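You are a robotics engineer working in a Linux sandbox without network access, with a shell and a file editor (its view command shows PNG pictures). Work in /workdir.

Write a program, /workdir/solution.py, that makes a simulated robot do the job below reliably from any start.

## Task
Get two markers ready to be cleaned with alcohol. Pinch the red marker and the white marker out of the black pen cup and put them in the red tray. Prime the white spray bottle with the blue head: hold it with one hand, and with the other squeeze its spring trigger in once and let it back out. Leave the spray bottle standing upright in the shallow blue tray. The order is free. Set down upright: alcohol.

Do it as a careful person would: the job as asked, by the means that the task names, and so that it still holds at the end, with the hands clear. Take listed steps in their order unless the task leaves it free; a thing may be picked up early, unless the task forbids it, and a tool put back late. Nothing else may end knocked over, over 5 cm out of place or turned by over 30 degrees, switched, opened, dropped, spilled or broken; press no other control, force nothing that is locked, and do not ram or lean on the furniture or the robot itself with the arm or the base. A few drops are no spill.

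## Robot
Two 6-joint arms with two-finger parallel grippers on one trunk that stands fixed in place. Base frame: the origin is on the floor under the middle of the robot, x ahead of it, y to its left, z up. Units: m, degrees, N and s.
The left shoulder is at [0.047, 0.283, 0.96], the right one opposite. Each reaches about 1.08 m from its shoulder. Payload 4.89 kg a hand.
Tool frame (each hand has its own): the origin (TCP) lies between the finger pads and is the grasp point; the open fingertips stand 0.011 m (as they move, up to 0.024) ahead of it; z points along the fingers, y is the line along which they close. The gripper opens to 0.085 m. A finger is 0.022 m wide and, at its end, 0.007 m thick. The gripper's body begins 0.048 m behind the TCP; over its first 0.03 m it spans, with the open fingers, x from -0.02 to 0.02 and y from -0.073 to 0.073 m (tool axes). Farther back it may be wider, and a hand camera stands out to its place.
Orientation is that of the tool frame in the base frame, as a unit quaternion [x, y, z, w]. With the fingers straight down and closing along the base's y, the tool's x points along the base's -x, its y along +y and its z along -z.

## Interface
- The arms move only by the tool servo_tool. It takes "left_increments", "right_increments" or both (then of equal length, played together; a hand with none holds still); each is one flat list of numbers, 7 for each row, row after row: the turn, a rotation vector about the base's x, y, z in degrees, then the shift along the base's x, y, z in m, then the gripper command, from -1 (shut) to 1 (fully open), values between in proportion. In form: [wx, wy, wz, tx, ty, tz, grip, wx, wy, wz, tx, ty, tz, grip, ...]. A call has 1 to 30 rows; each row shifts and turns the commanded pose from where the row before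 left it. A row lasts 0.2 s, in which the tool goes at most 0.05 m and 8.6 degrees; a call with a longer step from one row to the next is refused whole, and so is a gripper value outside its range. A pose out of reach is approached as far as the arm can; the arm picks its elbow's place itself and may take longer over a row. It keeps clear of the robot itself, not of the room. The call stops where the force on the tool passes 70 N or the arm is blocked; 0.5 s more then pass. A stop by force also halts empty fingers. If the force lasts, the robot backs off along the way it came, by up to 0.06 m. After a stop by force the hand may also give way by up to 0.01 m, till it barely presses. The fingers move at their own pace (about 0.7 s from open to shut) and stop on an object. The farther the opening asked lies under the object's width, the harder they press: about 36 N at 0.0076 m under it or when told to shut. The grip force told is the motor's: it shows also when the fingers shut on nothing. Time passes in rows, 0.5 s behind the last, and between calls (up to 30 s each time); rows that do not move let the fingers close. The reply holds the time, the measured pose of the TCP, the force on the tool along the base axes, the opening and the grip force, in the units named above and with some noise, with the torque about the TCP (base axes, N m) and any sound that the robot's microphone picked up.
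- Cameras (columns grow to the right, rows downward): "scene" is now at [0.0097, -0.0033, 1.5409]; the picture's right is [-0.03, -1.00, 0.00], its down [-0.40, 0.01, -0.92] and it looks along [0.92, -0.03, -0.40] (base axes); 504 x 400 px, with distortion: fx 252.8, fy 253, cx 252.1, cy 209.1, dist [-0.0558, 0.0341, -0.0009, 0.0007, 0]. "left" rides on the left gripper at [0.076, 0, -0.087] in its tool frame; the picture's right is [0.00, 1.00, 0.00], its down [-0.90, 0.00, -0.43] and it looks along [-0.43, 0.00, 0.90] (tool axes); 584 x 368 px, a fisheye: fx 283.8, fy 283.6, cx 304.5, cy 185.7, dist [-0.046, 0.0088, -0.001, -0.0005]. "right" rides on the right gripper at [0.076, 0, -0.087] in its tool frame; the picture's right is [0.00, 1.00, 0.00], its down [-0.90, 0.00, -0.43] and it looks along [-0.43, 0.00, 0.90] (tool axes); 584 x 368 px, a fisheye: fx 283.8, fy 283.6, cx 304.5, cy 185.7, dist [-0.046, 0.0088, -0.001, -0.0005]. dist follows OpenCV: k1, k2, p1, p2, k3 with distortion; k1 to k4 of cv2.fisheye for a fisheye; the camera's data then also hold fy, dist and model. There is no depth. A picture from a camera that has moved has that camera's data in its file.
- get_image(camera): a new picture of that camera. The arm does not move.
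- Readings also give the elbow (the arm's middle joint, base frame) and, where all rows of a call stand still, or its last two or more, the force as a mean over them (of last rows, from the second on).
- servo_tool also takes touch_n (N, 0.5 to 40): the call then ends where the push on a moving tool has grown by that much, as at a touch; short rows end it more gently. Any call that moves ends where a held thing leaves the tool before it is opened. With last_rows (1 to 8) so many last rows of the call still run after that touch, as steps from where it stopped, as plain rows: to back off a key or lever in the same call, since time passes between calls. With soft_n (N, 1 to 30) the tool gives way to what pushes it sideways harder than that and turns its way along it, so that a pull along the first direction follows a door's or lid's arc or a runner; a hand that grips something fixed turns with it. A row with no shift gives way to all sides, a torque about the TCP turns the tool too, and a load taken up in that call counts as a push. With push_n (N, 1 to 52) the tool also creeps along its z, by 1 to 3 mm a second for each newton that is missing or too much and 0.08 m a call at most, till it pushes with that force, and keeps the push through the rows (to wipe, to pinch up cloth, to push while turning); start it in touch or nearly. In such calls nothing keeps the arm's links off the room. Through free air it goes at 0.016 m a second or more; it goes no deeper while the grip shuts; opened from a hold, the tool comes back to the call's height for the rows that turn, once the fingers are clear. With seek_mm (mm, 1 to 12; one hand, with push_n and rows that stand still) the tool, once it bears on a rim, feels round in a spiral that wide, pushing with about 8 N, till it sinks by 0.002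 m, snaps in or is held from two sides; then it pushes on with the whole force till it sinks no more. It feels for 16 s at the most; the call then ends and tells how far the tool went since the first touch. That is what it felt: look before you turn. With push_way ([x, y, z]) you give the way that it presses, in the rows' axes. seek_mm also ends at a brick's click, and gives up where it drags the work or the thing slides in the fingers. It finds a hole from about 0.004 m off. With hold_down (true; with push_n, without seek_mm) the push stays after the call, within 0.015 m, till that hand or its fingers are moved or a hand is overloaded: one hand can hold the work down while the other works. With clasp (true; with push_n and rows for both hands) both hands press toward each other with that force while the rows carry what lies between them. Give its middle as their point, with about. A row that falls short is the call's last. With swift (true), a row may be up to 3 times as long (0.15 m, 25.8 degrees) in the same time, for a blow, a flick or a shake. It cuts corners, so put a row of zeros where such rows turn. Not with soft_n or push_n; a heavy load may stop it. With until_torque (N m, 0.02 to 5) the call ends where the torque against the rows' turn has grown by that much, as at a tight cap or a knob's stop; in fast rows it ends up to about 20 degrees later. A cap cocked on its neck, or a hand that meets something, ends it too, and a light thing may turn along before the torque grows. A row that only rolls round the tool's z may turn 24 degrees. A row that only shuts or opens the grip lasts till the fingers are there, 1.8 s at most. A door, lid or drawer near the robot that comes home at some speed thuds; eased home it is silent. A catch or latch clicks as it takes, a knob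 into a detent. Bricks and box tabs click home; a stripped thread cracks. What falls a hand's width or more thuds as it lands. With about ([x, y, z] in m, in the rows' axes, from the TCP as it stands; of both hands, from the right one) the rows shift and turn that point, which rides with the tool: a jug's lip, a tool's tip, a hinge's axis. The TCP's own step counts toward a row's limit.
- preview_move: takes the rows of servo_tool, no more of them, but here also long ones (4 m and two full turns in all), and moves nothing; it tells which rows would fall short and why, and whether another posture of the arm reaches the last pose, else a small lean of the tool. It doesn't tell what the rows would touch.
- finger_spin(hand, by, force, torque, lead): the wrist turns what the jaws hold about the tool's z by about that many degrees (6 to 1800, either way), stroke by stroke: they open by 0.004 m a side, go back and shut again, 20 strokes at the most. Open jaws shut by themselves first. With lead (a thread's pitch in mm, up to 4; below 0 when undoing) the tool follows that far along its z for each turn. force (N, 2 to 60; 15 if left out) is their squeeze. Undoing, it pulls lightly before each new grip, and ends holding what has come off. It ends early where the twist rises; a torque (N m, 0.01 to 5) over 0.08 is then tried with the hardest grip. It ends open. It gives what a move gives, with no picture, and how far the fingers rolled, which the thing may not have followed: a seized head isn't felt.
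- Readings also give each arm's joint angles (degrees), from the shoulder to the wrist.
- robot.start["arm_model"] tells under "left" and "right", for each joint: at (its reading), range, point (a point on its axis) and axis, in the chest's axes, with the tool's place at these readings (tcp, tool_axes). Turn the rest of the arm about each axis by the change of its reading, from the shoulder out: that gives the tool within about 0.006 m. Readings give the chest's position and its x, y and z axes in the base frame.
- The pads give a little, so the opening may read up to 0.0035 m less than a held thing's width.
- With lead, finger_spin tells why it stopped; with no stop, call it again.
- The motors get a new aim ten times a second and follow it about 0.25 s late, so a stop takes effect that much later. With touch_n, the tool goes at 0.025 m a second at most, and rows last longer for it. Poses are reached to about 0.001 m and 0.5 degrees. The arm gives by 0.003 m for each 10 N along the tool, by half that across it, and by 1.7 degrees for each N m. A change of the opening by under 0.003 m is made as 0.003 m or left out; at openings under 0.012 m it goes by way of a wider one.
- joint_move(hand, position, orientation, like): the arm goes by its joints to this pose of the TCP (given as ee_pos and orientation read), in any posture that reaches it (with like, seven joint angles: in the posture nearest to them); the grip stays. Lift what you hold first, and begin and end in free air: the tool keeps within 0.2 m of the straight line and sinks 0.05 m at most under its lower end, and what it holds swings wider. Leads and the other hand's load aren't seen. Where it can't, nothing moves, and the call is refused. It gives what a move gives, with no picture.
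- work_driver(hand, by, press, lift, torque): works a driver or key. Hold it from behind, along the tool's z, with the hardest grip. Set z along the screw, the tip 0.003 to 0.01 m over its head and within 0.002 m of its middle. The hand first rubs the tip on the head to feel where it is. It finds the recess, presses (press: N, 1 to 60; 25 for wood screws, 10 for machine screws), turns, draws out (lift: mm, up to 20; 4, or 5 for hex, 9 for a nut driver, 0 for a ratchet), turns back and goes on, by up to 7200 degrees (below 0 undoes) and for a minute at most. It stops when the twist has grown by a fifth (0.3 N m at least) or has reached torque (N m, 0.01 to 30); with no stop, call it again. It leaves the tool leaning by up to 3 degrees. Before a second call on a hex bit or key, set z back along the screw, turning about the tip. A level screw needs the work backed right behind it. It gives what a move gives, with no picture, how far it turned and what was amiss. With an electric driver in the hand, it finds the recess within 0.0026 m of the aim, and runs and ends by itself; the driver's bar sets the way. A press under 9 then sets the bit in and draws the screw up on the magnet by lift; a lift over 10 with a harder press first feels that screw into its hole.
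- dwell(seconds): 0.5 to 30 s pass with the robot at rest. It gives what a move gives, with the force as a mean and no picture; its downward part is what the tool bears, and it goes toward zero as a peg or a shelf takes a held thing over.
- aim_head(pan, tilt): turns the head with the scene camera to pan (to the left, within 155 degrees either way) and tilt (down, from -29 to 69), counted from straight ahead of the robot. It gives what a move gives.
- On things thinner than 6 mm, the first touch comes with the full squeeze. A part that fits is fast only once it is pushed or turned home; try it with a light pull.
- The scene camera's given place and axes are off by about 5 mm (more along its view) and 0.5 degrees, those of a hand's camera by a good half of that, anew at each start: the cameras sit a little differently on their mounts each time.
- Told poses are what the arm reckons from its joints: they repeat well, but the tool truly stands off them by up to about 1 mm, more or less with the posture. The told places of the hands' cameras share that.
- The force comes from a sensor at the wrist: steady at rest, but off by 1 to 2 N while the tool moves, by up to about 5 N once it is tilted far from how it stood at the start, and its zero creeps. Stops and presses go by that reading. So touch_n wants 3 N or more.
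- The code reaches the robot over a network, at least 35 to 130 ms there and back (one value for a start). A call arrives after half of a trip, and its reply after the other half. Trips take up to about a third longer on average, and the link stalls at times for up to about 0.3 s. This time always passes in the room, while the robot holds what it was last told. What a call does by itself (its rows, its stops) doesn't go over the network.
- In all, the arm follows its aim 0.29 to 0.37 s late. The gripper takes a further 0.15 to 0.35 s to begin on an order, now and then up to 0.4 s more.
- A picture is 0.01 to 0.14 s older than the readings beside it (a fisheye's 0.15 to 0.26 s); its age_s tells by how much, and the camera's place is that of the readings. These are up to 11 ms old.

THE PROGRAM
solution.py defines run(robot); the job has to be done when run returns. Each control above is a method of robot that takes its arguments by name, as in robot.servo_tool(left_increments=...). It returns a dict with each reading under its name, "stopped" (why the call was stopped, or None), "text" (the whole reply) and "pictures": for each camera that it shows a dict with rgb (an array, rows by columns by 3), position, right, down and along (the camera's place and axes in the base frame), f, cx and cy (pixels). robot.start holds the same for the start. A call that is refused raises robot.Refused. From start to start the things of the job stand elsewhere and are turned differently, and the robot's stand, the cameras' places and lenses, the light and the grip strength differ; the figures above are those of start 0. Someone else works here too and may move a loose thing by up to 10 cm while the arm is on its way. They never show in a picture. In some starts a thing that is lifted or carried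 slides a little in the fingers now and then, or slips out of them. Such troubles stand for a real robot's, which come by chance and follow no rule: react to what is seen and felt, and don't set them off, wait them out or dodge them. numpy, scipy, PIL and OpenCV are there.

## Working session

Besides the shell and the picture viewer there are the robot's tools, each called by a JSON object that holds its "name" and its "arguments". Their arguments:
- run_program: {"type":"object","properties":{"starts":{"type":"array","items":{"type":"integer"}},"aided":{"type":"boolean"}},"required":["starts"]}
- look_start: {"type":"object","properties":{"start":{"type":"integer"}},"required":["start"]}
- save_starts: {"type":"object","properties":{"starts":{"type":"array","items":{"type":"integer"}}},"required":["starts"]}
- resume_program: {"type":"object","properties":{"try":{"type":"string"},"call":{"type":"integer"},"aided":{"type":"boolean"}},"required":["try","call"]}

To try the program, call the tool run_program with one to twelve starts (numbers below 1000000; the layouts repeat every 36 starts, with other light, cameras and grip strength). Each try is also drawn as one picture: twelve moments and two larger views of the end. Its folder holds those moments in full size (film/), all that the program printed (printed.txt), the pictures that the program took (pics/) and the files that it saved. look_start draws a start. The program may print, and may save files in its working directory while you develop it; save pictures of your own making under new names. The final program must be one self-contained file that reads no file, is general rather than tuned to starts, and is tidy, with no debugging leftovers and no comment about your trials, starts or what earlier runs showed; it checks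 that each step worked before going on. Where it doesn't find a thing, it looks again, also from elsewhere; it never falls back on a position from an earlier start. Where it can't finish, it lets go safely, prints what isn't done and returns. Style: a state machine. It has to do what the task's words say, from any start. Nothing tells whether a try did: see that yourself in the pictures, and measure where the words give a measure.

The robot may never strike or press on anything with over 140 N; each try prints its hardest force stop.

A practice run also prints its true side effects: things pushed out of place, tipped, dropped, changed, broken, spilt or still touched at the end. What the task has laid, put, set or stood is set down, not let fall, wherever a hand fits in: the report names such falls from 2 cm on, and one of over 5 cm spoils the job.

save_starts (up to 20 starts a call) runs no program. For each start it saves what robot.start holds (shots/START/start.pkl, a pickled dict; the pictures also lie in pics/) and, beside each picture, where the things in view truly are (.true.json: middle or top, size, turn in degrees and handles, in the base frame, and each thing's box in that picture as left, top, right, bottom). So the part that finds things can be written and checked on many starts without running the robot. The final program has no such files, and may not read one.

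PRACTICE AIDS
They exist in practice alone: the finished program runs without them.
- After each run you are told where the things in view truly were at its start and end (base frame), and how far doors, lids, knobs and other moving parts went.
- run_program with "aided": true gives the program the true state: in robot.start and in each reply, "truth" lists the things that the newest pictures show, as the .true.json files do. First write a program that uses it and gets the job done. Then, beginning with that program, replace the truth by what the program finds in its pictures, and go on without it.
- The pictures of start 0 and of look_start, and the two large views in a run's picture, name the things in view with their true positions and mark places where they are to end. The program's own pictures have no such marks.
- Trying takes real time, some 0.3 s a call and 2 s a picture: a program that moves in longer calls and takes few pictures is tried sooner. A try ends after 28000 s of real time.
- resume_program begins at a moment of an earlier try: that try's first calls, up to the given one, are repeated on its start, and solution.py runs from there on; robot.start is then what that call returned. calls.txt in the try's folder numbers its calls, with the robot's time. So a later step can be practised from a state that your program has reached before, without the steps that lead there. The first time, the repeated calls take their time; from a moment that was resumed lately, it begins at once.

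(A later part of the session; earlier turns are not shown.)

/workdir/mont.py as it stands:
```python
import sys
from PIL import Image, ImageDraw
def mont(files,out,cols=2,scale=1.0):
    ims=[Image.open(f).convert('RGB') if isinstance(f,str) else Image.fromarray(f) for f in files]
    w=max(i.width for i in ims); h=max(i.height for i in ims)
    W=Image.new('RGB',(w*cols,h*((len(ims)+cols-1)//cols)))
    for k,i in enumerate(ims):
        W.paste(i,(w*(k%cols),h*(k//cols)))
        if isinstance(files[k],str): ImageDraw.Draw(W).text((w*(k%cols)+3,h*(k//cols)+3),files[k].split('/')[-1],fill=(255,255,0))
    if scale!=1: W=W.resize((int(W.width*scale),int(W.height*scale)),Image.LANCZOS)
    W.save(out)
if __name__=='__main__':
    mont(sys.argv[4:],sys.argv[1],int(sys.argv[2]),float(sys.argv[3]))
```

```bash
cd /workdir && cut -c1-230 runs/014_start68/log.txt | sed -n 1,75p
```

```text
  [131] dwell t=388.2 [] L[0.5338, -0.0345, 1.3779] 0.0852/0.1 R[0.7156, -0.2961, 1.2073] 0.0296/32.7 
        alcohol s [0.683, -0.318, 1.162] y-147.0 t25  | marker pe [0.806, 0.376, 1.061] y-175.0 t89  | red tray [0.796, 0.377, 1.067] y-107.0 t0  | marker pe [0.775, 0.384, 1.061] y162.0 t89  | wet resin [0.747, -0.429, 1.08] y127
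== recover
   cpu 0.0
== survey
  [132] servo_tool t=392.9 [('l', 19)] L[0.5468, 0.4119, 1.5302] 0.0852/0.0 R[0.7155, -0.2961, 1.2073] 0.0296/33.3 
        HOLD [-85, 3, -43] F[0.1, 1.1, -0.1]
  [133] aim_head t=394.0 [] L[0.547, 0.4118, 1.5302] 0.0852/0.1 R[0.7156, -0.2961, 1.2073] 0.0296/32.4 
        HOLD [-85, 3, -44] F[0.6, 1.0, -0.1]
  [134] get_image scene
   cpu 0.2
== put_aside
  [135] servo_tool t=399.9 [('l', 23)] L[0.6263, -0.1185, 1.252] 0.0852/0.1 R[0.7155, -0.2962, 1.2073] 0.0296/32.6 
        HOLD [-85, 3, -43] F[0.3, 1.8, -0.8]
  [136] get_image left
  [137] get_image right
  * hold slide 0 here 0.02 slid 0.13 swung 0.18 dist [0.3, 0.11] spray bottle [0.723, -0.292, 1.132] z[-0.01, -0.01, 1.0] y30 - ERR [84, 57, 62] off 108
  [138] servo_tool t=410.8 [('l', 23)] L[0.5474, 0.4124, 1.531] 0.0852/0.0 R[0.7156, -0.296, 1.2072] 0.0296/32.8 
        HOLD [-85, 3, -44] F[0.4, 1.1, -0.2]
  [139] servo_tool t=415.7 [('r', 8)] L[0.5467, 0.413, 1.5311] 0.0852/0.0 R[0.6593, -0.2832, 1.1874] 0.0296/32.9 
        alcohol s [0.621, -0.307, 1.151] y-150.0 t35  | HOLD [-79, 0, -48] F[14.1, 3.1, 56.4]
SETBACK the right arm did not arrive: it fell short
   LAST t: 415.7 / left_ee_pos: [0.5467, 0.413, 1.5311] / left_orientation: [0.701, 0.092, 0.702, -0.093] / left_wrist_force: [-3.0, -5.0, 3.4] / left_moment: [-0.13, 0.51, 0.67] / left_grip_width: 0.0852 / left_grip_force: 0.0 / 
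   cpu 7.9
== recover
   cpu 0.0
== survey
  [140] aim_head t=416.9 [] L[0.5468, 0.413, 1.531] 0.0852/0.0 R[0.6591, -0.2832, 1.1874] 0.0296/32.8 
        HOLD [-79, 0, -48] F[16.0, 3.1, 57.5]
  [141] get_image scene
  * moved? blue tray True 0.17/0.30 d55
  * locate blue tray [0.781, -0.476, 1.05] z[0.0, 0.0, 1.0] y128 - ERR [-3, 1, 0] off 4
   cpu 0.4
== put_aside
  [142] servo_tool t=423.6 [('l', 22)] L[0.5614, -0.0886, 1.2176] 0.0852/0.0 R[0.6586, -0.2839, 1.1871] 0.03/33.0 
        alcohol s [0.62, -0.308, 1.151] y-150.0 t35  | HOLD [-79, 0, -48] F[10.7, 3.2, 53.7]
  [143] get_image left
  [144] get_image right
  * hold slide 88 here 0.03 slid 0.13 swung 0.28 dist [0.34, 0.15] spray bottle [0.614, -0.318, 1.039] z[0.22, 0.18, 0.96] y30 - ERR [52, 27, -31] off 67
  [145] servo_tool t=431.4 [('l', 11)] L[0.4934, -0.12, 1.2882] 0.0852/0.0 R[0.6584, -0.2844, 1.1869] 0.03/32.6 
        HOLD [-79, 0, -48] F[7.9, 2.7, 51.2]
  [146] servo_tool t=433.4 [('l', 6)] L[0.4386, -0.1439, 1.262] 0.0852/0.0 R[0.6583, -0.2844, 1.1869] 0.03/32.9 
        HOLD [-79, 0, -48] F[7.4, 1.9, 50.3]
  [147] get_image left
  * hold slide 88 here 0.01 slid 0.12 swung 0.26 dist [0.34, 0.15, 0.4] spray bottle [0.612, -0.316, 1.039] z[0.24, 0.17, 0.96] y29 - ERR [50, 29, -31] off 66
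  [148] servo_tool t=445.9 [('l', 24)] L[0.5467, 0.4117, 1.5295] 0.0852/0.0 R[0.6585, -0.2845, 1.1866] 0.03/32.8 
        HOLD [7, 0, -31] F[3.5, 1.3, 45.9]
  [149] servo_tool t=449.8 [('r', 14)] L[0.5479, 0.4114, 1.5295] 0.0852/0.1 R[0.6396, -0.2924, 1.2267] 0.03/33.1 
        alcohol s [0.61, -0.292, 1.178] y-179.0 t16  | HOLD [7, 1, -30] F[1.1, 1.8, -1.2]
SETBACK the right arm did not arrive: it fell short
   LAST t: 449.8 / left_ee_pos: [0.5479, 0.4114, 1.5295] / left_orientation: [0.7, 0.09, 0.702, -0.093] / left_wrist_force: [-3.1, -4.6, 2.9] / left_moment: [-0.12, 0.44, 0.59] / left_grip_width: 0.0852 / left_grip_force: 0.1 / le
   cpu 11.7
== recover
  [150] servo_tool t=453.4 [('r', 14)] L[0.5479, 0.4114, 1.5295] 0.0852/0.0 R[0.6393, -0.2926, 1.2868] 0.03/32.6 
        alcohol s [0.609, -0.292, 1.238] y-179.0 t16  | HOLD [7, 0, -31] F[0.4, 1.9, -1.3]
   cpu 0.0
== survey
  [151] aim_head t=454.6 [] L[0.5479, 0.4114, 1.5295] 0.0852/0.1 R[0.6393, -0.2925, 1.2868] 0.03/32.8 
        HOLD [7, 0, -31] F[0.5, 2.0, -1.3]
  [152] get_image scene
  * locate blue tray [0.781, -0.476, 1.05] z[0.0, 0.0, 1.0] y128 - ERR [-3, 1, 0] off 4
   cpu 0.3
== put_aside
  [153] servo_tool t=461.4 [('l', 23)] L[0.5828, -0.0945, 1.2132] 0.0852/0.1 R[0.6393, -0.2926, 1.2867] 0.0296/32.8 
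        HOLD [7, 0, -31] F[1.3, 1.1, -1.3]
  [154] get_image left
  [155] get_image right
  * hold slide 68 here 0.26 slid 0.26 swung 0.35 dist [0.3, 0.13] spray bottle [0.571, -0.292, 1.14] z[0.31, -0.01, 0.95] y0 - ERR [1, -2, 1] off 9
  [156] servo_tool t=469.4 [('l', 12)] L[0.3701, -0.0244, 1.2581] 0.0852/0.0 R[0.6393, -0.2925, 1.2868] 0.0296/33.1 
        HOLD [7, 0, -31] F[1.7, 1.4, -1.0]
  [157] get_image left
  * hold slide 64 here 0.25 slid 0.28 swung 0.47 dist [0.3, 0.13, 0.47] spray bottle [0.575, -0.293, 1.138] z[0.25, -0.0, 0.97] y-1 - ERR [4, -3, -1] off 7
  [158] servo_tool t=481.3 [('l', 21)] L[0.5468, 0.4113, 1.5305] 0.0852/0.1 R[0.6393, -0.2925, 1.2868] 0.0296/32.8 
        HOLD [0, -1, -2] F[2.0, 1.6, -1.2]
  [159] servo_tool t=484.7 [('r', 11)] L[0.5469, 0.4112, 1.5304] 0.0852/0.1 R[0.6448, -0.2852, 1.2504] 0.0296/32.4 
```

```bash
cd /workdir && cat src/f_sight.py
```

```text
# ---------------------------------------------------------------- pictures

WOOD = np.array([215.0, 200.0, 150.0], np.float32)


def ramp(values, zero, one):
    return np.clip((values - zero) / (one - zero), 0, 1)


class Mount:
    """How a camera truly sits, from where it is told to sit, and how well the fit scored that showed it."""

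    def __init__(self):
        self.offset, self.score = np.eye(4), 0.0


class Picture:
    """A picture with its colours balanced on the desk's wood, and the balls of the arms as they stood."""

    def __init__(self, data, mount, arms):
        self.told, self.mount = frame(*(np.array(data[key]) for key in ("position", "right", "along"))), mount
        self.focal, self.centre = np.array([data["f"], data["fy"]]), np.array([data["cx"], data["cy"]])
        self.distortion, self.fisheye = data["dist"], data["model"] == "fisheye"
        rgb = cv2.GaussianBlur(np.asarray(data["rgb"], np.float32), (0, 0), 0.6)
        red, green, blue = np.moveaxis(rgb, -1, 0)
        wood = (red > 100) & (np.abs(green - 0.91 * red) < 0.11 * red) & (np.abs(blue - 0.66 * red) < 0.15 * red)
        self.rgb = rgb * WOOD / (np.median(rgb[wood], axis=0) if wood.sum() > 500 else 0.9 * WOOD)
        centres, radii = np.vstack([arm.centres for arm in arms]), np.concatenate([arm.radii for arm in arms])
        outside = np.linalg.norm(centres - self.position, axis=1) > radii + 0.025
        self.centres, self.radii = centres[outside], radii[outside] + 0.003

    @property
    def view(self):
        """The camera's true pose, as far as it is known by now."""
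        return self.told @ self.mount.offset

    @property
    def position(self):
        return self.view[:3, 3]

    @cached_property
    def colours(self):
        """For each colour, how well each pixel has it, from 0 to 1."""
        total = self.rgb.sum(axis=-1) + 10
        r, g, b = np.moveaxis(self.rgb, -1, 0) / total
        light, redness, coolness = total / WOOD.sum(), r - g - 2.5 * np.maximum(g - b, 0), b - r
        hue = (g - r) / np.maximum(coolness, 0.01)
        red = ramp(redness, 0.03, 0.15) * ramp(light, 0.06, 0.12)
        glow = redness * total
        red_around = cv2.blur(red * glow, (141, 141)) / np.maximum(cv2.blur(red, (141, 141)), 0.5)
        return {"red": red,
                "scarlet": ramp(glow - np.maximum(red_around, 20), 0, 55),
                "teal": ramp(coolness, 0.10, 0.22) * ramp(hue, 0.42, 0.54),
                "blue": ramp(coolness, 0.06, 0.22) * ramp(hue, 0.68, 0.56),
                "white": ramp(coolness, -0.095, -0.035) * ramp(coolness, 0.2, 0.12) * ramp(light, 0.35, 0.7),
                "grey": ramp(coolness, -0.08, -0.03) * ramp(coolness, 0.26, 0.14),
                "black": ramp(light, 0.55, 0.3) * ramp(redness * light, 0.05, 0.02) * ramp(coolness, 0.25, 0.15),
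                "wood": ramp(light, 0.45, 0.6) * (r - g < 0.06) * (b > 0.2) * ((coolness < -0.06) | (light > 1.1))}

    def project(self, points):
        x, y, z = np.moveaxis(((points - self.position) @ self.view[:3, :3]).astype(np.float32), -1, 0)
        k = self.distortion
        if self.fisheye:
            radius = np.hypot(x, y) + 1e-9
            angle = np.arctan2(radius, z)
            square = angle * angle
            scale = angle * (1 + square * (k[0] + square * (k[1] + square * (k[2] + square * k[3])))) / radius
            u, v, seen = x * scale, y * scale, angle < 1.04
        else:
            a, b = x / np.maximum(z, 0.01), y / np.maximum(z, 0.01)
            square = a * a + b * b
            scale = 1 + square * (k[0] + square * (k[1] + square * k[4]))
            u = a * scale + 2 * k[2] * a * b + k[3] * (square + 2 * a * a)
            v, seen = b * scale + k[2] * (square + 2 * b * b) + 2 * k[3] * a * b, square < 2.5
        return np.where(seen[..., None], np.stack([u, v], axis=-1) * self.focal + self.centre, -9).astype(np.float32)

    @staticmethod
    def sample(layer, pixels):
        """The layer's values at a table of pixels."""
        return cv2.remap(layer.astype(np.float32, copy=False), pixels, None, cv2.INTER_LINEAR)

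    def shows(self, points, things=()):
        """Which points lie in the picture, hidden by neither the arms nor these things."""
        pixels = self.project(points)
        shown = np.all((pixels > 6) & (pixels < np.subtract(self.rgb.shape[1::-1], 7)), axis=-1)
        rays, centres = points - self.position, self.centres - self.position
        along = np.clip(unit(rays) @ centres.T, 0, np.linalg.norm(rays, axis=1, keepdims=True))
        shown &= np.all(dot(centres, centres) + along * (along - 2 * unit(rays) @ centres.T) > self.radii ** 2, axis=1)
        if things:
            way_out = points[:, None] - np.arange(0.005, 0.25, 0.005)[:, None] * unit(rays)[:, None]
            ahead = dot(way_out - self.position, rays[:, None]) > 0
            for thing in things:
                low, high = thing.bounds()
                near = ahead & np.all((way_out > low - 0.002) & (way_out < high + 0.002), axis=-1)
                near[near] = thing.distance(way_out[near]) < 0.0015
                shown &= ~near.any(axis=1)
        return shown


# ---------------------------------------------------------------- fitting outlines

PROBE_PIXELS = np.array([-6.0, -2.5, -0.9, 0.9, 2.5, 6.0])
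Fit = namedtuple("Fit", "score shown pose")


class Outline:
    """Probes just inside and outside the outline that a part has in a picture, fixed to the thing."""

    def __init__(self, picture, part, pose, things=None):
        self.picture, self.layer = picture, picture.colours[part.colour]
        rays = placed(pose, part.corners) - picture.position
        sight = unit(rays.mean(axis=0))
        view = frame(sight, unit(np.cross(sight, picture.view[:3, 1])), sight)[:3, :3]
        flat = rays @ view[:, :2] / np.maximum(rays @ view[:, 2:], 0.01)
        hull = cv2.convexHull(flat.astype(np.float32), returnPoints=False).ravel()
        hull = np.append(hull, hull[0])
        marks = np.append(0, np.cumsum(np.linalg.norm(np.diff(flat[hull], axis=0), axis=1)))
        at = np.interp((np.arange(part.probes) + 0.5) / part.probes * marks[-1], marks, np.arange(len(hull)))
        start, edge = rays[hull[at.astype(int)]], np.diff(rays[hull], axis=0)[at.astype(int)]
        points = start + (at % 1)[:, None] * edge
        pixel = np.linalg.norm(points, axis=1, keepdims=True) / picture.focal[0]
        probes = points[:, None] + np.clip(pixel * PROBE_PIXELS, -0.006, 0.006)[..., None] * unit(np.cross(edge, points))[:, None]
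        if things is not None:
            probes = probes[picture.shows(points + picture.position, things)]
        self.probes = placed(np.linalg.inv(pose), probes + picture.position)

    def contrast(self, poses):
        """For each pose, the sum over the probes of how much more the inside has the colour than the outside."""
        pixels = self.picture.project(placed(poses, self.probes[::2, [0, -1]].reshape(-1, 3)))
        values = self.picture.sample(self.layer, pixels)
        return 2 * np.sum(values[:, ::2] - values[:, 1::2], axis=1)

    def match(self, poses):
        """Like contrast, and sharper: it also asks for an edge right on the outline."""
        pixels = self.picture.project(placed(poses, self.probes.reshape(-1, 3)))
        deep, inner, _, _, outer, far = self.picture.sample(self.layer, pixels).reshape(len(poses), -1, 6).T
        rgb = self.picture.sample(self.picture.rgb, pixels).reshape(len(poses), -1, 6, 3)
        edge = np.linalg.norm(rgb[:, :, 2] - rgb[:, :, 3], axis=-1).T
        return np.sum(0.25 * (deep - far) + 0.25 * (inner - outer) + 0.6 * inner * edge / (edge + 40), axis=0)


def refine(shape, pose, pictures, spread, things=(), pivot=None, rounds=12):
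    """The pose near this one in which the shape fits the pictures best.

    Spread tells how far it may shift along and turn about the axes of the pivot, which is level unless given.
    """
    pivot = standing(placed(pose, shape.corners).mean(axis=0)) if pivot is None else pivot
    rest, spread = np.linalg.inv(pivot) @ pose, np.asarray(spread, float)
    random, mean, covariance = np.random.default_rng(0), np.zeros(6), np.eye(6)
    probes = len(pictures) * sum(part.probes for part in shape.parts)
    for remaining in range(rounds, -1, -1):
        pose = pivot @ twist(mean * spread) @ rest
        outlines = [Outline(picture, part, pose, things) for picture in pictures for part in shape.parts]
        outlines = [outline for outline in outlines if len(outline.probes)]
        shown = sum(len(outline.probes) for outline in outlines)
        if not remaining or not shown:
            score = sum(outline.match(pose[None])[0] for outline in outlines) / max(shown, 0.25 * probes)
            return Fit(score, shown / probes, pose)
        steps = random.multivariate_normal(mean, covariance, 30 * np.count_nonzero(spread), method="eigh")
        poses = pivot @ twist(steps * spread) @ rest
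        scores = sum(outline.match(poses) for outline in outlines) / shown
        best = steps[np.argsort(0.002 * dot(steps, steps) - scores)[:len(steps) // 7]]
        covariance = 0.2 * covariance + 0.8 * (best - mean).T @ (best - mean) / len(best)
        mean = best.mean(axis=0)


def search(shape, pictures, rests, places, count=4):
    """The few best poses, well apart, of those that the rests take when they are shifted to the places."""
    part, found = shape.parts[0], []
    hints = [cv2.dilate(picture.colours[part.colour], np.ones((7, 7))) for picture in pictures]
    tiles = np.unique(np.rint(places / 0.12), axis=0, return_inverse=True)[1].ravel()
    for rest in rests:
        corners = placed(rest, part.corners)
        middles = places + np.average(corners, axis=0, weights=ramp(corners[:, 2], *corners[:, 2].max() - [0.2, 0]))
        likely = sum(picture.sample(hint, picture.project(middles[None]))[0] > 0.3 for picture, hint in zip(pictures, hints))
        for tile in np.unique(tiles[likely > 0]):
            poses = shifted(rest, places[(tiles == tile) & (likely > 0)])
            middle = shifted(rest, (poses[:, :3, 3] - rest[:3, 3]).mean(axis=0))
            scores = sum(Outline(picture, part, middle).contrast(poses) for picture in pictures for part in shape.parts)
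            found.append((scores.max(), poses[scores.argmax()]))
    best = []
    for _, pose in sorted(found, key=lambda pair: -pair[0]):
        if all(shape.offset(pose, other) > 0.02 for other in best):
            best.append(pose)
            if len(best) == count:
                break
    return best


# ---------------------------------------------------------------- finding and measuring

BETTER, GONE, FOUND, SURE, CALIBRATED = 0.05, 0.16, 0.25, 0.45, 0.6
REACH, NEAR = 1.3, 0.13
PADS = Shape([rod(OPEN, 0, 0.01)], [Part("black", np.column_stack(combinations(
    [-0.0105, 0.0105], [0.043 * side, 0.0445 * side], [-0.0285, 0.009])), 48) for side in (-1, 1)])
# How far a fit may shift and turn a thing, along and about x, y and z.
FLAT, ROUND = np.array([0.008, 0.008, 0, 0, 0, 8]), np.array([0.006, 0.006, 0, 0, 0, 0])
FREE, ON_MOUNT = np.array([0.004, 0.004, 0.003, 4, 4, 4]), np.array([0.003, 0.003, 0.005, 0, 0, 0.3])
SLIDING, SWINGING = np.array([0.001, 0.001, 0.006, 1, 1, 1]), np.array([0.003, 0.001, 0.006, 1, 4, 1])


def grid(middle, radius, spacing, z=DESK):
    """Places on a level disc."""
    x, y = combinations(*[np.arange(-radius, radius + 1e-9, spacing)] * 2)
    return triple(middle[0] + x, middle[1] + y, z)[np.hypot(x, y) <= radius]


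def upright_rests(count, span=360):
    return standing(np.zeros(3), np.arange(count) * span / count)


def leaning_rests(tilts, count, span=360):
    """Poses of a marker that leans by these angles, with its foot on the floor."""
    heading, tilt = combinations(np.arange(count) * span / count, tilts)
    axis = way(heading, tilt - 90.0)
    origin = axis * MARKER_HALF * np.where(tilt[:, None] < 45, 1, UP) + MARKER_RADIUS * np.sin(np.radians(tilt))[:, None] * UP
    return frame(origin, way(heading, tilt), axis)


class Eyes:
    """Takes pictures and keeps the world's things up to date with them."""

    def __init__(self, robot, world):
        self.robot, self.world = robot, world
        self.mounts = {camera: Mount() for camera in ("scene", "left", "right")}

    def shoot(self, camera):
        """A new picture. Where it shows the open fingers' pads, they tell how the camera sits on its hand."""
        arms, mount = self.world.arms, self.mounts[camera]
        picture = Picture(self.robot.get_image(camera=camera)["pictures"][camera], mount, [arm.cloud() for arm in arms])
        for arm in arms:
            if arm.name == camera and arm.width > OPEN - 0.001 and mount.score < CALIBRATED:
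                view = picture.view
                fit = refine(PADS, arm.pose, [picture], ON_MOUNT, None, view, rounds=16)
                if fit.score > max(mount.score, SURE):
                    mount.offset = np.linalg.inv(picture.told) @ arm.pose @ np.linalg.inv(fit.pose) @ view
                    mount.score = fit.score
        return picture

    def map_desk(self, pictures):
        points = Desk.POINTS.reshape(-1, 3)
        bare = np.zeros(Desk.POINTS.shape[:2], bool)
        for picture in pictures:
            wood = picture.sample(picture.colours["wood"], picture.project(Desk.POINTS)) > 0.5
            wood[wood] = picture.shows(points[wood.ravel()])
            bare |= wood
        labels = ndimage.label(ndimage.binary_opening(bare, iterations=2))[0]
        if not labels.any():
            raise Setback("the desk is not in sight")
        bare &= ndimage.binary_dilation(labels == np.bincount(labels[labels > 0]).argmax(), iterations=2)
        bearing, reach = heading_of(Desk.POINTS).astype(int) // 2 + 90, np.linalg.norm(Desk.POINTS[..., :2], axis=-1)
        edge = np.full(181, np.inf)
        np.minimum.at(edge, bearing[bare], reach[bare])
        self.world.desk = Desk(reach >= ndimage.grey_opening(edge, 7)[bearing], bare)

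    def fit(self, thing, pictures, spread, pose=None, pivot=None):
        return refine(thing.shape, thing.pose if pose is None else pose, pictures, spread, self.world.measured(thing), pivot)

    def kinds(self, thing, places):
        """The ways in which a thing may rest at these places: its poses at the origin, the places, and their spread."""
        world = self.world
        if thing.shape is CUP:
            return [(upright_rests(1), places, ROUND)]
        if thing.shape.load is None:
            return [(upright_rests(15, 180), places, FLAT)]
        places = world.floor(places)
        if thing.shape is BOTTLE:
            lying = [upright_rests(45) @ rest for rest in BOTTLE_LYING]
            return [(rests, places, FLAT) for rests in (upright_rests(18), *lying)] + [(np.vstack(lying)[::2], places, FREE)]
        kinds = [(leaning_rests([90], 18, 180), places, FLAT), (leaning_rests([78], 24), places, FREE)]
        if np.any(world.cup.surrounds(places)):
            feet = world.floor(grid(world.cup.place, CUP_RADIUS - 0.01, 0.003))
            kinds[:0] = [(leaning_rests([0], 1), feet, ROUND), (leaning_rests([5, 20, 35], 12), feet, FREE)]
        return kinds

    def possible(self, thing, pose):
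        """Whether a marker or the bottle can have this pose without reaching into something else."""
        if thing.shape.load is None:
            return True
        centres, radii = placed(pose, thing.shape.load[:, :3]), thing.shape.load[:, 3]
        others = [*self.world.measured(thing), self.world.desk]
        return all(np.min(other.distance(centres) - radii) > -0.004 for other in others)

    def find(self, thing, pictures, near=None):
        """The best fit of a thing near a place, or anywhere on the desk; None if the pictures do not show it."""
        desk, fits = self.world.desk, []
        places = grid(np.zeros(2), REACH, 0.01) if near is None else grid(near, NEAR, 0.005)
        for miss in thing.misses * (near is None):
            places = places[np.linalg.norm(places - miss, axis=1) > 0.08]
        for rests, spots, spread in self.kinds(thing, places[desk.read(desk.beyond, places) < 0]):
            for pose in search(thing.shape, pictures, rests, spots):
                fit = self.fit(thing, pictures, spread, pose)
                if fit.score > FOUND and self.possible(thing, fit.pose):
                    fits.append((fit.score * fit.shown ** 0.5 * (0.8 if spread is FREE else 1), fit))
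            if any(fit.score > SURE for _, fit in fits):
                break
        return max(fits, key=lambda pair: pair[0])[1] if fits else None

    def locate(self, thing, pictures):
        if fit := self.find(thing, pictures):
            thing.pose, thing.doubt = fit.pose, ROUGH

    def measure(self, thing, pictures):
        if fit := self.find(thing, pictures, thing.place):
            thing.pose, thing.doubt, thing.misses = fit.pose, 0.0, []
            if thing is self.world.blue_tray:
                self.find_figures(pictures)

    def find_figures(self, pictures):
        world, tray = self.world, self.world.blue_tray
        places = grid(tray.place, BLUE_HALF[0], 0.003)
        world.figures = []
        for pose in search(FIGURE, pictures, upright_rests(1), world.floor(places[tray.surrounds(places)]), count=6):
            figure = Thing("figure", FIGURE, pose)
            fit = self.fit(figure, pictures, ROUND)
            if fit.score * fit.shown > 0.17 and all(other.distance(fit.pose[:3, 3] + 0.01 * UP) > 0.01 for other in world.measured(None)):
                figure.pose = fit.pose
                world.figures.append(figure)

    def has_moved(self, thing, pictures, tolerance):
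        """Whether the pictures show that a thing has left the place where it was measured."""
        fit = self.fit(thing, pictures, FLAT)
        shift, sight = fit.pose[:3, 3] - thing.place, unit((thing.place - pictures[0].position) * [1, 1, 0])
        shift -= 0.5 * (shift @ sight) * sight
        return fit.shown > 0.15 and (fit.score < GONE or np.linalg.norm(shift) > tolerance)

    def fit_hold(self, arm, pictures, turns, spread):
        """The best fit of the held thing, were it to have slid down and turned about the fingers' closing line."""
        fits = []
        for slide, turn in itertools.product((0, 0.02, 0.04, 0.065, 0.09), turns):
            swung = arm.pose @ twist(np.array([0, 0, 0, 0, turn, 0.0]))
            pivot = swung @ frame(np.zeros(3), np.cross([0, 1, 0], arm.slide_way), arm.slide_way)
            fits.append(self.fit(arm.held, pictures, spread, swung @ shifted(arm.hold, slide * arm.slide_way), pivot))
        return max(fits, key=lambda fit: fit.score * fit.shown ** 0.5)

    def find_slid(self, arm, pictures):
        """The pose of the held thing if the pictures show that it has slid in the fingers, else None."""
        thing = arm.held
        here = self.fit(thing, pictures, FREE / 4)
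        slid, swung = self.fit_hold(arm, pictures, [0], SLIDING), self.fit_hold(arm, pictures, [0, -20, 20], SWINGING)
        if swung.score > max(here.score + BETTER, slid.score + BETTER, FOUND):
            pose = swung.pose
        elif slid.score > max(here.score + BETTER, FOUND):
            down = arm.pose[:3, :3] @ arm.slide_way
            pose = shifted(thing.pose, (slid.pose[:3, 3] - thing.place) @ down * down)
        else:
            return None
        return pose if thing.shape.offset(pose, thing.pose) > 0.004 else None
```

```bash
cd /workdir && cat src/d_plan.py
```

```text
# ---------------------------------------------------------------- plans for looking

def shortfall(gap, wanted):
    """0 for a gap as wide as wanted, 1 for none."""
    return np.clip(1 - gap / wanted, 0, None)


def plan_view(world, arms, target, distance, elevation, subjects=(), sights=(), legs=None):
    """The arm and the joint angles from which a hand camera best sees the target, from another side than before.

    With legs, on which the other arm brings its load there, the view keeps clear of them and is from that hand's side.
    """
    heading, slope, span, off = combinations(np.arange(0, 360, 15.0), [15, 25, 35, 45, 55, 65],
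                                             distance * np.array([1, 1.25, 1.6, 2.1]), [-10, 4, -22])
    sight = way(heading, slope)
    cost = np.abs(slope - elevation) / 30 + 2 * np.log(span / distance) + np.abs(off + 10) / 20 + world.whim(len(off))
    for earlier in sights:
        cost += 6 * shortfall(np.degrees(np.arccos(np.clip(sight @ earlier, -1, 1))), 45)
    rays = target - np.linspace(0.1, 1, 14)[:, None, None] * span[:, None] * sight
    for thing in world.things(subjects):
        if thing.bounds()[1][2] > target[2]:
            cost += 4 * shortfall(np.maximum(thing.distance(rays).min(axis=0), 0), 0.035)
    partner = None
    if legs:
        holder, path = world.other(arms[0]), np.vstack(legs)
        partner = holder.cloud(np.vstack([path[::3], path[-1]]), load=holder.load)
        gaps = holder.cloud(path[-1]).distance(rays[3:].reshape(-1, 3)).reshape(-1, len(span)).min(axis=0)
        cost += 6 * shortfall(np.maximum(gaps, 0), 0.05) + 5 * shortfall(np.abs(sight @ holder.forward(path[-1])[:3, 1]), 0.8)
    options = []
    for arm, flipped, camera_up in itertools.product(arms, (False, True), (False, True)):
        poses = aimed(rays[-1], heading, slope - (CAMERA_TILT + off) * (1 if camera_up else -1), camera_up)
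        joints = arm.inverse(shifted(poses, -poses[:, :3, :3] @ CAMERA_AT), flipped)
        travel = np.linalg.norm(np.nan_to_num(joints - (arm.joints if flipped == arm.flipped else REST[flipped])), axis=1)
        total = cost + strain(joints) + 1.5 * (flipped != arm.flipped) + travel / 200
        best = np.argsort(total)[:min(150, np.isfinite(total).sum())]
        clear = world.clearance(arm, joints[best], OPEN, partner=partner) > 0.045
        options += [(total[i], arm, joints[i]) for i in best[clear]]
    if not options:
        raise Setback("no hand camera gets a view")
    return min(options, key=lambda option: option[0])[1:]


# ---------------------------------------------------------------- plans for the markers

PINCH_OPEN, PINCH_RELEASE, PINCH_RUN = 0.040, 0.023, 0.07
LAY_HOVER = 0.055

Pinch = namedtuple("Pinch", "cost arm flipped pose lift")
Lay = namedtuple("Lay", "cost pose")


def lowest_pad(poses, *widths):
    """The height of the fingertips' lowest point in these tool poses, at any of these openings."""
    pads = np.vstack([hand_balls(width)[:PAD_BALLS] for width in widths])
    return np.min(placed(poses, pads[:, :3])[..., 2] - pads[:, 3], axis=1)


def plan_lay(world, arm, flipped, marker, hold, site):
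    """The best tool pose in which the marker, held like this, lies flat in the red tray or on a site of its size."""
    end, skew, across, bank = combinations([0, 180], np.arange(-36, 37, 12.0), np.arange(-0.033, 0.034, 0.0055),
                                           np.arange(-30, 31, 15.0))
    axis = way(end + skew)
    middle = across[:, None] * way(skew + 90)
    inside = -np.maximum(*(rim_distance(middle + sign * MARKER_HALF * axis, RED_HALF, TRAY_CORNER) for sign in (-1, 1)))
    inside -= TRAY_WALL + MARKER_RADIUS
    facing = hold[:3, :3].T @ [0, 0, -1.0]
    upward = np.cos(np.radians(bank))[:, None] * UP + np.sin(np.radians(bank))[:, None] * np.cross(axis, UP)
    poses = site @ frame(middle, upward, axis) @ standing(np.zeros(3), -heading_of(facing)) @ np.linalg.inv(hold)
    load = load_balls(marker.shape, hold)
    marker_low = placed(poses, load[:, :3])[..., 2].min(axis=1) - MARKER_RADIUS
    drop = np.maximum(marker_low - lowest_pad(poses, 2 * MARKER_RADIUS) + 0.001, 0)
    poses = shifted(poses, (world.floor(site[:3, 3])[2] + drop - marker_low)[:, None] * UP)
    joints = arm.inverse(poses, flipped)
    cost = strain(joints) + strain(arm.inverse(shifted(poses, LAY_HOVER * UP), flipped))
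    cost += 2 * shortfall(inside, 0.012) + 40 * drop + np.abs(bank) / 40 + np.abs(skew) / 40 + world.whim(len(end))
    if not any(world.red_tray.surrounds(other.place) for other in world.things([marker]) if other in world.markers):
        cost += 4 * shortfall(np.abs(across), 0.016)
    cost += 5 * (drop > 0.017)
    cost[(inside < 0.002) | (drop > 0.04)] = np.inf
    keep = np.argsort(cost)[:min(200, np.isfinite(cost).sum())]
    raised = arm.inverse(shifted(poses[keep], 0.006 * UP), flipped)
    gap = world.clearance(arm, raised, PINCH_RELEASE, load, without=[marker])
    cost = np.where(gap > 0.002, cost[keep] + 3 * shortfall(gap, 0.008), np.inf)
    if not np.isfinite(cost).any():
        return None
    return Lay(cost.min(), poses[keep][cost.argmin()])


def plan_pinch(world, marker):
    """The best way to pinch a marker where it stands or lies so that the same hand can lay it in the red tray."""
    heading, pitch, along, depth, side = combinations(np.arange(0, 360, 7.5), [30, 45, 60, 75, 89],
                                                      [0.040, 0.054, 0, -0.040], [0.010, 0.004], [1, -1])
    z, axis = way(heading, pitch), marker.pose[:3, 2]
    y = np.cross(z, axis)
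    origin = marker.place + along[:, None] * axis - (fingertip(2 * MARKER_RADIUS) - depth)[:, None] * z
    poses = frame(origin, np.cross(unit(y) * side[:, None], z), z)
    rise = np.maximum(world.floor(origin)[:, 2] + 0.0015 - lowest_pad(poses, 2 * MARKER_RADIUS, PINCH_OPEN), 0)
    poses = shifted(poses, rise[:, None] * UP)
    cost = (0.010 - depth + rise) * 150 + np.abs(along) * 10 + np.abs(unit(y)[:, 2]) + world.whim(len(y))
    keep = (np.linalg.norm(y, axis=1) > 0.6) & (world.cup.distance(origin + 0.015 * z) > 0.008) & (rise < depth - 0.001)
    lift = 0.05 * UP
    if world.cup.surrounds(marker.place):
        keep &= origin[:, 2] > DESK + CUP_HEIGHT + 0.02
        lift = (DESK + CUP_HEIGHT + SAG + 0.022 - marker.lowest) * UP
    poses, cost, options = poses[keep], cost[keep], []
    for arm, flipped in itertools.product(world.arms, (False, True)):
        joints = arm.inverse(poses, flipped)
        total = cost + strain(joints) + strain(arm.inverse(shifted(poses, lift), flipped)) + 0.3 * flipped
        total += np.linalg.norm(world.red_tray.place - arm.mount)
        joints[~np.isfinite(total)] = np.nan
        gap = world.clearance(arm, joints, 2 * MARKER_RADIUS, without=[marker])
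        joints[gap < 0.001] = np.nan
        gap = np.minimum(gap, world.clearance(arm, joints, PINCH_OPEN, without=[marker]))
        total += 3 * shortfall(gap, 0.007)
        options += [Pinch(total[i], arm, flipped, poses[i], lift) for i in np.flatnonzero(gap > 0.001)]
    best, lays = None, {}
    for option in sorted(options, key=lambda option: option.cost):
        if best and option.cost > best.cost - 0.3 or len(lays) > 120:
            break
        _, arm, flipped, pose, _ = option
        hold = np.linalg.inv(pose) @ marker.pose
        key = (arm.name, flipped, *np.rint(hold[:3, 2] * 12), *np.rint(hold[:3, 3] * 200))
        if key not in lays:
            lays[key] = plan_lay(world, arm, flipped, marker, hold, world.red_tray.pose)
        if not lays[key] or best and option.cost + lays[key].cost > best.cost:
            continue
        if min(*world.sweep(arm, flipped, backed(pose, PINCH_RUN), pose, width=PINCH_OPEN, without=[marker]),
               *world.sweep(arm, flipped, pose, shifted(pose, lift), width=2 * MARKER_RADIUS, without=[marker])) > 0.001:
            best = option._replace(cost=option.cost + lays[key].cost)
    return best


# ---------------------------------------------------------------- plans for the bottle

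BODY, SHOULDER, BELOW_TRIGGER, NECK = 0.075, 0.119, 0.130, 0.137
GRIP_RUN, GRIP_LIFT, NARROW = 0.09, 0.04, 0.043
KNUCKLE_DEPTH, KNUCKLE_HALF = 0.031, 0.0195
TRAY_HOVER = 0.065
TRIGGER_HEIGHT, TRIGGER_RUN = 0.147, 0.10
TRIGGER_MIDDLE = 0.015
REGRIP_COST = 3.0
LEVEL_ROLL = 100.0  # A hand rolled farther points back at the robot and cannot carry a load level from there.


class Grip:
    """A way to hold the bottle by its body, shoulder or neck. Face 0 is from behind, 180 from the nozzle's side."""

    def __init__(self, arm, height, face, short, flipped, pitch):
        self.arm, self.flipped = arm, flipped
        if height == BODY:
            room = KNUCKLE_DEPTH * np.cos(np.radians(pitch)) - KNUCKLE_HALF * np.sin(np.radians(pitch))
            short = max(short, BODY_HALF[face % 180 != 0] - room)
        self.pose = self.first_pose = aimed(height * UP - short * way(face), face, pitch, flipped)
        self.width = {BODY: 2 * BODY_HALF[face % 180 == 0], SHOULDER: 0.042, NECK: 2 * NECK_RADIUS}[height]
        self.frees_trigger = height == BODY and face % 180 == 0 and flipped and pitch <= 10
        self.cost = {BODY: 0.0, SHOULDER: 2.0, NECK: 1.0}[height] + 0.3 * (face % 180 != 0) + 0.1 * (face == 180)
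        self.cost += 0.6 * (not flipped) + 50 * max(short - 0.008, 0) + pitch / 100
        self.opening = next((opening for opening in (OPEN, NARROW) if opening > self.width and self.fits(opening)), None)
        self.cost += 2.5 * (self.opening == NARROW)

    def fits(self, opening):
        """Whether the hand comes in this far open and shuts without meeting the trigger or the head."""
        bottle, top = (Thing("", Shape(prisms), np.eye(4)) for prisms in (BOTTLE.prisms, BOTTLE.prisms[2:]))
        stages = [(backed(self.pose, back), opening) for back in (0, 0.02, 0.04)]
        for pose, width in stages + [(self.pose, (opening + self.width) / 2), (self.pose, self.width)]:
            hand = hand_balls(width)
            centres = placed(pose, hand[:, :3])
            if min(np.min((bottle.distance(centres) - hand[:, 3])[PAD_BALLS:]) + 0.003,
                   np.min(top.distance(centres) - hand[:, 3])) < 0.003:
                return False
        return True

    def slid(self):
        """This grip as the bottle now sits in the fingers."""
        grip = copy.copy(self)
        grip.pose = np.linalg.inv(self.arm.hold)
        distance, angle = apart(grip.pose, self.first_pose)
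        grip.frees_trigger = self.frees_trigger and distance < 0.012 and angle < 10
        return grip


def all_grips(world):
    body = itertools.product([BODY], (0, 180, 90, -90), (0.008, 0.018),
                             [(True, 0), (True, 10), (True, 18), (False, 28), (False, 38)])
    neck = itertools.product([NECK], range(0, 360, 15), [0.006, 0.012],
                             [(True, 0), (True, 12), (True, 24), (False, 14), (False, 24), (False, 32)])
    shoulder = itertools.product([SHOULDER], range(75, 286, 15), [0.011], [(True, 0), (True, 8), (False, 16)])
    grips = [Grip(arm, *kind, *style) for *kind, style in [*body, *neck, *shoulder] for arm in world.arms]
    return [grip for grip in grips if grip.opening]


def grip_cost(world, grip, feet, lift=GRIP_LIFT, margin=0.004, rough=False):
    """What it costs to take or leave the bottle with this grip at each of these poses; inf where it cannot be done."""
    arm, poses = grip.arm, feet @ grip.pose
    stages = [poses, backed(poses, GRIP_RUN), shifted(poses, lift * UP)]
    joints = [arm.inverse(stage, grip.flipped) for stage in stages]
    carries = (np.abs(joints[0][:, 5]) < LEVEL_ROLL) | (feet[:, 2, 2] < 0.9)
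    cost = np.where(carries, sum(strain(rows) for rows in joints) / 2, np.inf)
    if rough:
        return cost
    joints.append(arm.inverse(shifted(poses, (stages[1] - poses)[..., :3, 3] / 2), grip.flipped))
    gap = np.full(len(poses), FAR)
    for rows in joints:
        rows[~np.isfinite(cost) | (gap < margin)] = np.nan
        gap = np.minimum(gap, world.clearance(arm, rows, grip.opening, without=[world.bottle]))
    return np.where(gap > margin, cost + 2 * shortfall(gap, 0.015), np.inf)


def tray_spots(world):
    """For each yaw, the pose in the blue tray that leaves the bottle the widest gap to figures and walls."""
    tray = world.blue_tray
    xs, ys = combinations(np.arange(-0.09, 0.091, 0.001), np.arange(-0.044, 0.045, 0.002))
    middles, poses, gaps = triple(xs, ys, TRAY_FLOOR), [], []
    figures = [tray.local(figure.place) for figure in world.figures]
    for yaw in np.arange(0, 180, 7.5):
        turn = standing(np.zeros(3), yaw)
        outline = placed(turn, ring(BODY_HALF, BODY_CORNER, 0))[::2]
        gap = -rim_distance(middles[:, None] + outline, BLUE_HALF, TRAY_CORNER).max(axis=1) - TRAY_WALL - 0.001
        walls = gap
        for figure in figures:
            gap = np.minimum(gap, rim_distance((figure - middles) @ turn[:3, :3], BODY_HALF, BODY_CORNER) - FIGURE_RADIUS)
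        best = np.argmax(gap + 0.02 * walls)
        poses += [tray.pose @ standing(middles[best], yaw + half) for half in (0, 180)]
        gaps += [gap[best]] * 2
    return np.array(poses), np.array(gaps)


def plan_stand(world, grip, spots):
    """The cost and the bottle's pose for the best place in the blue tray that this grip reaches."""
    poses, gaps = spots
    usable = gaps > 0.002
    if not usable.any():
        return np.inf, None
    cost = grip_cost(world, grip, poses[usable], TRAY_HOVER, 0.002) + 14 * shortfall(gaps[usable], 0.008)
    return cost.min(), poses[usable][cost.argmin()]


def free_feet(world, held, step, radius=0.055):
    """Poses on bare desk, well away from its edge and from other things, and how crowded they are."""
    points = Desk.POINTS[::step, ::step].reshape(-1, 3)
    room = np.minimum(world.desk.read(world.desk.room, points), -world.desk.read(world.desk.beyond, points) - 0.02)
    for thing in world.things([held]):
        gap = thing.distance(points + (thing.middle[2] - DESK) * UP)
        if thing.shape.prisms[0].wall:
            gap = rim_distance(thing.local(points), *thing.shape.prisms[0][:2]) - thing.doubt
        room = np.minimum(room, gap)
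    keep = (room > radius) & (np.linalg.norm(points[:, :2], axis=1) < 1.1)
    index, yaw = combinations(np.flatnonzero(keep), np.arange(0, 360, 15.0))
    return standing(points[index], yaw), shortfall(room[index], radius + 0.065) + world.whim(len(index)) / 2


def trigger_pose(side, pitch):
    """Where, in the bottle's frame, the fingers span the trigger and the back of the collar."""
    return aimed(triple(TRIGGER_MIDDLE, 0, TRIGGER_HEIGHT) - 0.004 * way(side, pitch), side, pitch, camera_up=True)


def plan_priming(world, grip):
    """Yields, best first, a pose for the bottle low over the desk, and the other hand's pose in the bottle's frame."""
    holder, presser = grip.arm, world.other(grip.arm)
    feet, crowding = free_feet(world, world.bottle, 3)
    options = []
    for lift, side, pitch in itertools.product((GRIP_LIFT, 0.07, 0.11), (90, -90), (0, 10)):
        raised, reach = shifted(feet, lift * UP), trigger_pose(side, pitch)
        joints = [holder.inverse(raised @ np.linalg.inv(holder.hold), True), presser.inverse(raised @ reach, True),
                  presser.inverse(raised @ backed(reach, TRIGGER_RUN), True)]
        cost = sum(strain(rows) for rows in joints) + crowding + 20 * lift + pitch / 30
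        cost += 2 * apart(world.bottle.pose[None], feet)[0]
        options += [(cost[i], raised[i], reach, [rows[i] for rows in joints]) for i in np.flatnonzero(np.isfinite(cost))]
    options.sort(key=lambda option: option[0])
    load = holder.load
    for _, foot, reach, (held, pressing, waiting) in options[:2500]:
        partner = holder.cloud(held, grip.width)
        if (world.clearance(holder, held, grip.width, load, [world.bottle])[0] > 0.018
                and world.clearance(presser, [pressing, waiting], OPEN, None, [world.bottle], partner).min() > 0.015):
            yield foot, reach


def plan_regrip(world, grip, next_costs):
    """Yields, best first, poses on the desk where the bottle can be left with this grip and taken with a better one."""
    feet, crowding = free_feet(world, world.bottle, 4)
    distance = sum(apart(thing.pose[None], feet)[0] for thing in (world.bottle, world.blue_tray) if thing.pose is not None)
    change = np.abs(grip.arm.inverse(feet @ grip.pose, grip.flipped) - grip.arm.joints).max(axis=1)
    cost = 2 * crowding + 2 * distance + (change / 90) ** 2 + grip_cost(world, grip, feet, rough=True)
    feet, cost = feet[np.isfinite(cost)], cost[np.isfinite(cost)]
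    takers = sorted((taker for taker in next_costs if np.isfinite(next_costs[taker])), key=next_costs.get)[:16]
    if not takers or not len(feet):
        return
    totals = np.array([cost + next_costs[taker] + 2 * grip_cost(world, taker, feet, 0.05, rough=True) for taker in takers])
    leaving = {}
    for flat in np.argsort(totals, axis=None)[:2000]:
        taker, spot = np.unravel_index(flat, totals.shape)
        if not np.isfinite(totals[taker, spot]):
            return
        foot = feet[spot:spot + 1]
        if spot not in leaving:
            leaving[spot] = np.isfinite(grip_cost(world, grip, foot, margin=0.012)[0])
        if leaving[spot] and np.isfinite(grip_cost(world, takers[taker], foot, 0.05, margin=0.018)[0]):
            leaving[spot] = False
            yield foot[0]


def plan_lay_aside(world, arm):
    """Yields ways for the arm to lay the marker that it holds on bare desk nearby."""
    sites, crowding = free_feet(world, arm.held, 4, MARKER_HALF + 0.03)
    for site in sites[np.argsort(crowding + 3 * apart(arm.held.pose[None], sites)[0])[:400:7]]:
        if lay := plan_lay(world, arm, arm.flipped, arm.held, arm.hold, site):
            yield lay
```

```bash
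cd /workdir && ls runs/014_start68/pics | head -30; cat rl.py | head -70; grep -n "\[12[0-9]\]\|\[130\]\|\[131\]" -A1 runs/013_start68/log.txt | cut -c1-220
```

```text
169_scene.json
169_scene.png
171_left.json
171_left.png
172_right.json
172_right.png
177_scene.json
177_scene.png
179_left.json
179_left.png
180_right.json
180_right.png
183_left.json
183_left.png
189_scene.json
189_scene.png
191_left.json
191_left.png
192_right.json
192_right.png
194_left.json
194_left.png
209_scene.json
209_scene.png
211_right.json
211_right.png
215_right.json
215_right.png
221_right.json
221_right.png
"""replay lab for the dev build's state files"""
import glob, pickle, re, types, numpy as np, cv2
from mont import mont
S=types.ModuleType('S'); S.__name__='mocksol'
exec(compile(''.join(open(f'/workdir/{f}.py').read() for f in ['src/a_head','src/b_arm','src/c_world','src/d_plan','src/e_drive','src/f_sight','dev/logged']),'S','exec'),S.__dict__)
np.set_printoptions(precision=3,suppress=True,linewidth=200)
def run_dir(r): return glob.glob(f'/workdir/runs/{r}')[0]
def state(r,n): return pickle.load(open(f'{run_dir(r)}/state_{n:03d}.pkl','rb'))
def world(s):
    w=S.World()
    for t in [*w.fixtures,*w.markers]: t.pose=s['things'][t.name]; t.doubt=s['doubts'][t.name]
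    w.figures=[S.Thing('figure',S.FIGURE,p) for p in s.get('figures',[])] or [S.Thing('figure',S.FIGURE,S.standing(np.array([*t['centre'][:2],1.054]))) for t in s['seen'].get('wet resin figure',[])]
    for a in w.arms:
        d=s['arms'][a.name]; a.joints,a.pose,a.width,a.hold=d['joints'],d['pose'],d['width'],d['hold']
        a.held=next((t for t in [*w.fixtures,*w.markers] if t.name==d['held']),None)
    return w
def pic(s):
    m=S.Mount(); m.offset=s['mount']
    return S.Picture(s['pic'],m,[S.Arm(n).cloud(a['joints'],a['width']) for n,a in s['arms'].items()])
def eyes(w): return S.Eyes(None,w)
def draw(p,shape,pose,things=(),im=None,col=(0,255,0),scale=1):
    im=cv2.resize(np.clip(p.rgb,0,255).astype(np.uint8),None,fx=scale,fy=scale,interpolation=cv2.INTER_CUBIC) if im is None else im
    for part in shape.parts:
        o=S.Outline(p,part,pose,things)
        if len(o.probes):
            for u in p.project(S.placed(pose,o.probes[:,2:4].mean(1))): cv2.circle(im,tuple(np.rint((u+0.5)*scale-0.5).astype(int).tolist()),1,col,-1)
    return im
def crop(p,shape,pose,things=(),size=400,extra=(),zoom=1.4):
    uv=p.project(S.placed(pose,shape.corners)); uv=uv[uv[:,0]!=-9]; c=(uv.max(0)+uv.min(0))/2; h=max((uv.max(0)-uv.min(0)).max()/2*zoom,20)
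    sc=size/2/h; im=draw(p,shape,pose,things,scale=sc)
    for sh,po,col in extra: draw(p,sh,po,things,im,col,sc)
    return cv2.getRectSubPix(im,(size,size),tuple(((c+0.5)*sc).tolist()))
def raw(s): return np.asarray(s['pic']['rgb'],np.uint8)
223:  [120] get_image left
224:  [121] get_image right
225-  * hold slide 0 here 0.50 slid 0.50 swung 0.50 dist [0.23, 0.11] spray bottle [0.639, -0.04, 1.089] z[0.0, -0.0, 1.0] y30 - ERR [1, 2, 0] off 2
226:  [122] servo_tool t=350.7 [('l', 5)] L[0.5957, 0.0542, 1.2356] 0.0848/0.1 R[0.6323, -0.0441, 1.1645] 0.0508/37.0 
227-        HOLD [-1, 1, -2] F[0.6, 0.2, -0.8]
228:  [123] servo_tool t=355.7 [('l', 21)] L[0.6456, -0.0308, 1.2359] 0.0848/0.0 R[0.6323, -0.0442, 1.1645] 0.0508/38.3 
229-        HOLD [-1, 1, -2] F[0.7, 0.5, -0.4]
230:  [124] servo_tool t=358.5 [('l', 7)] L[0.6445, -0.03, 1.2354] 0.0516/38.9 R[0.6342, -0.0453, 1.1656] 0.0508/38.4 
231-        alcohol s [0.649, -0.038, 1.196] y-151.0 t1  | alcohol s [0.669, -0.028, 1.257] yNone tNone 20.0 | HOLD [-1, 1, -1] F[5.1, -1.4, 0.8]
--
233:  [125] servo_tool t=361.6 [('l', 7)] L[0.651, -0.0285, 1.2359] 0.0699/0.1 R[0.6325, -0.044, 1.1645] 0.0508/37.9 
234-        alcohol s [0.647, -0.037, 1.195] y-151.0 t0  | HOLD [-1, 1, -2] F[0.5, 0.8, -0.8]
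235:  [126] servo_tool t=364.2 [('l', 7)] L[0.6511, -0.0284, 1.2359] 0.0852/0.0 R[0.6324, -0.0439, 1.1646] 0.0508/37.8 
236-        HOLD [-1, 1, -2] F[0.0, 0.8, -0.8]
237:  [127] servo_tool t=367.8 [('l', 14)] L[0.6015, 0.0583, 1.236] 0.0852/0.0 R[0.6324, -0.0439, 1.1646] 0.0508/38.2 
238-        HOLD [-1, 1, -2] F[0.1, 0.8, -0.9]
239:  [128] servo_tool t=372.4 [('l', 19)] L[0.5467, 0.4118, 1.5306] 0.0852/0.1 R[0.6324, -0.0439, 1.1646] 0.0508/38.1 
240-        HOLD [-1, 1, -2] F[0.2, 1.5, -0.6]
--
243:  [129] servo_tool t=380.0 [('l', 19)] L[0.5332, -0.0345, 1.378] 0.0852/0.1 R[0.6324, -0.044, 1.1646] 0.0508/38.3 
244-        HOLD [-1, 1, -2] F[0.3, 1.9, 0.3]
245:  [130] servo_tool t=384.0 [('r', 25)] L[0.5341, -0.0344, 1.3778] 0.0852/0.1 R[0.7154, -0.296, 1.2074] 0.0296/32.8 stopped in row 15 (right hand): the held thing left the tool
246-        alcohol s [0.683, -0.318, 1.162] y-147.0 t25  | HOLD [-85, 3, -43] F[1.2, 1.5, -0.5]
--
251:  [131] servo_tool t=388.8 [('r', 20)] L[0.534, -0.0344, 1.3778] 0.0852/0.2 R[0.6395, -0.3404, 1.2227] 0.0296/33.4 
252-        alcohol s [0.607, -0.362, 1.177] y-147.0 t25 
```

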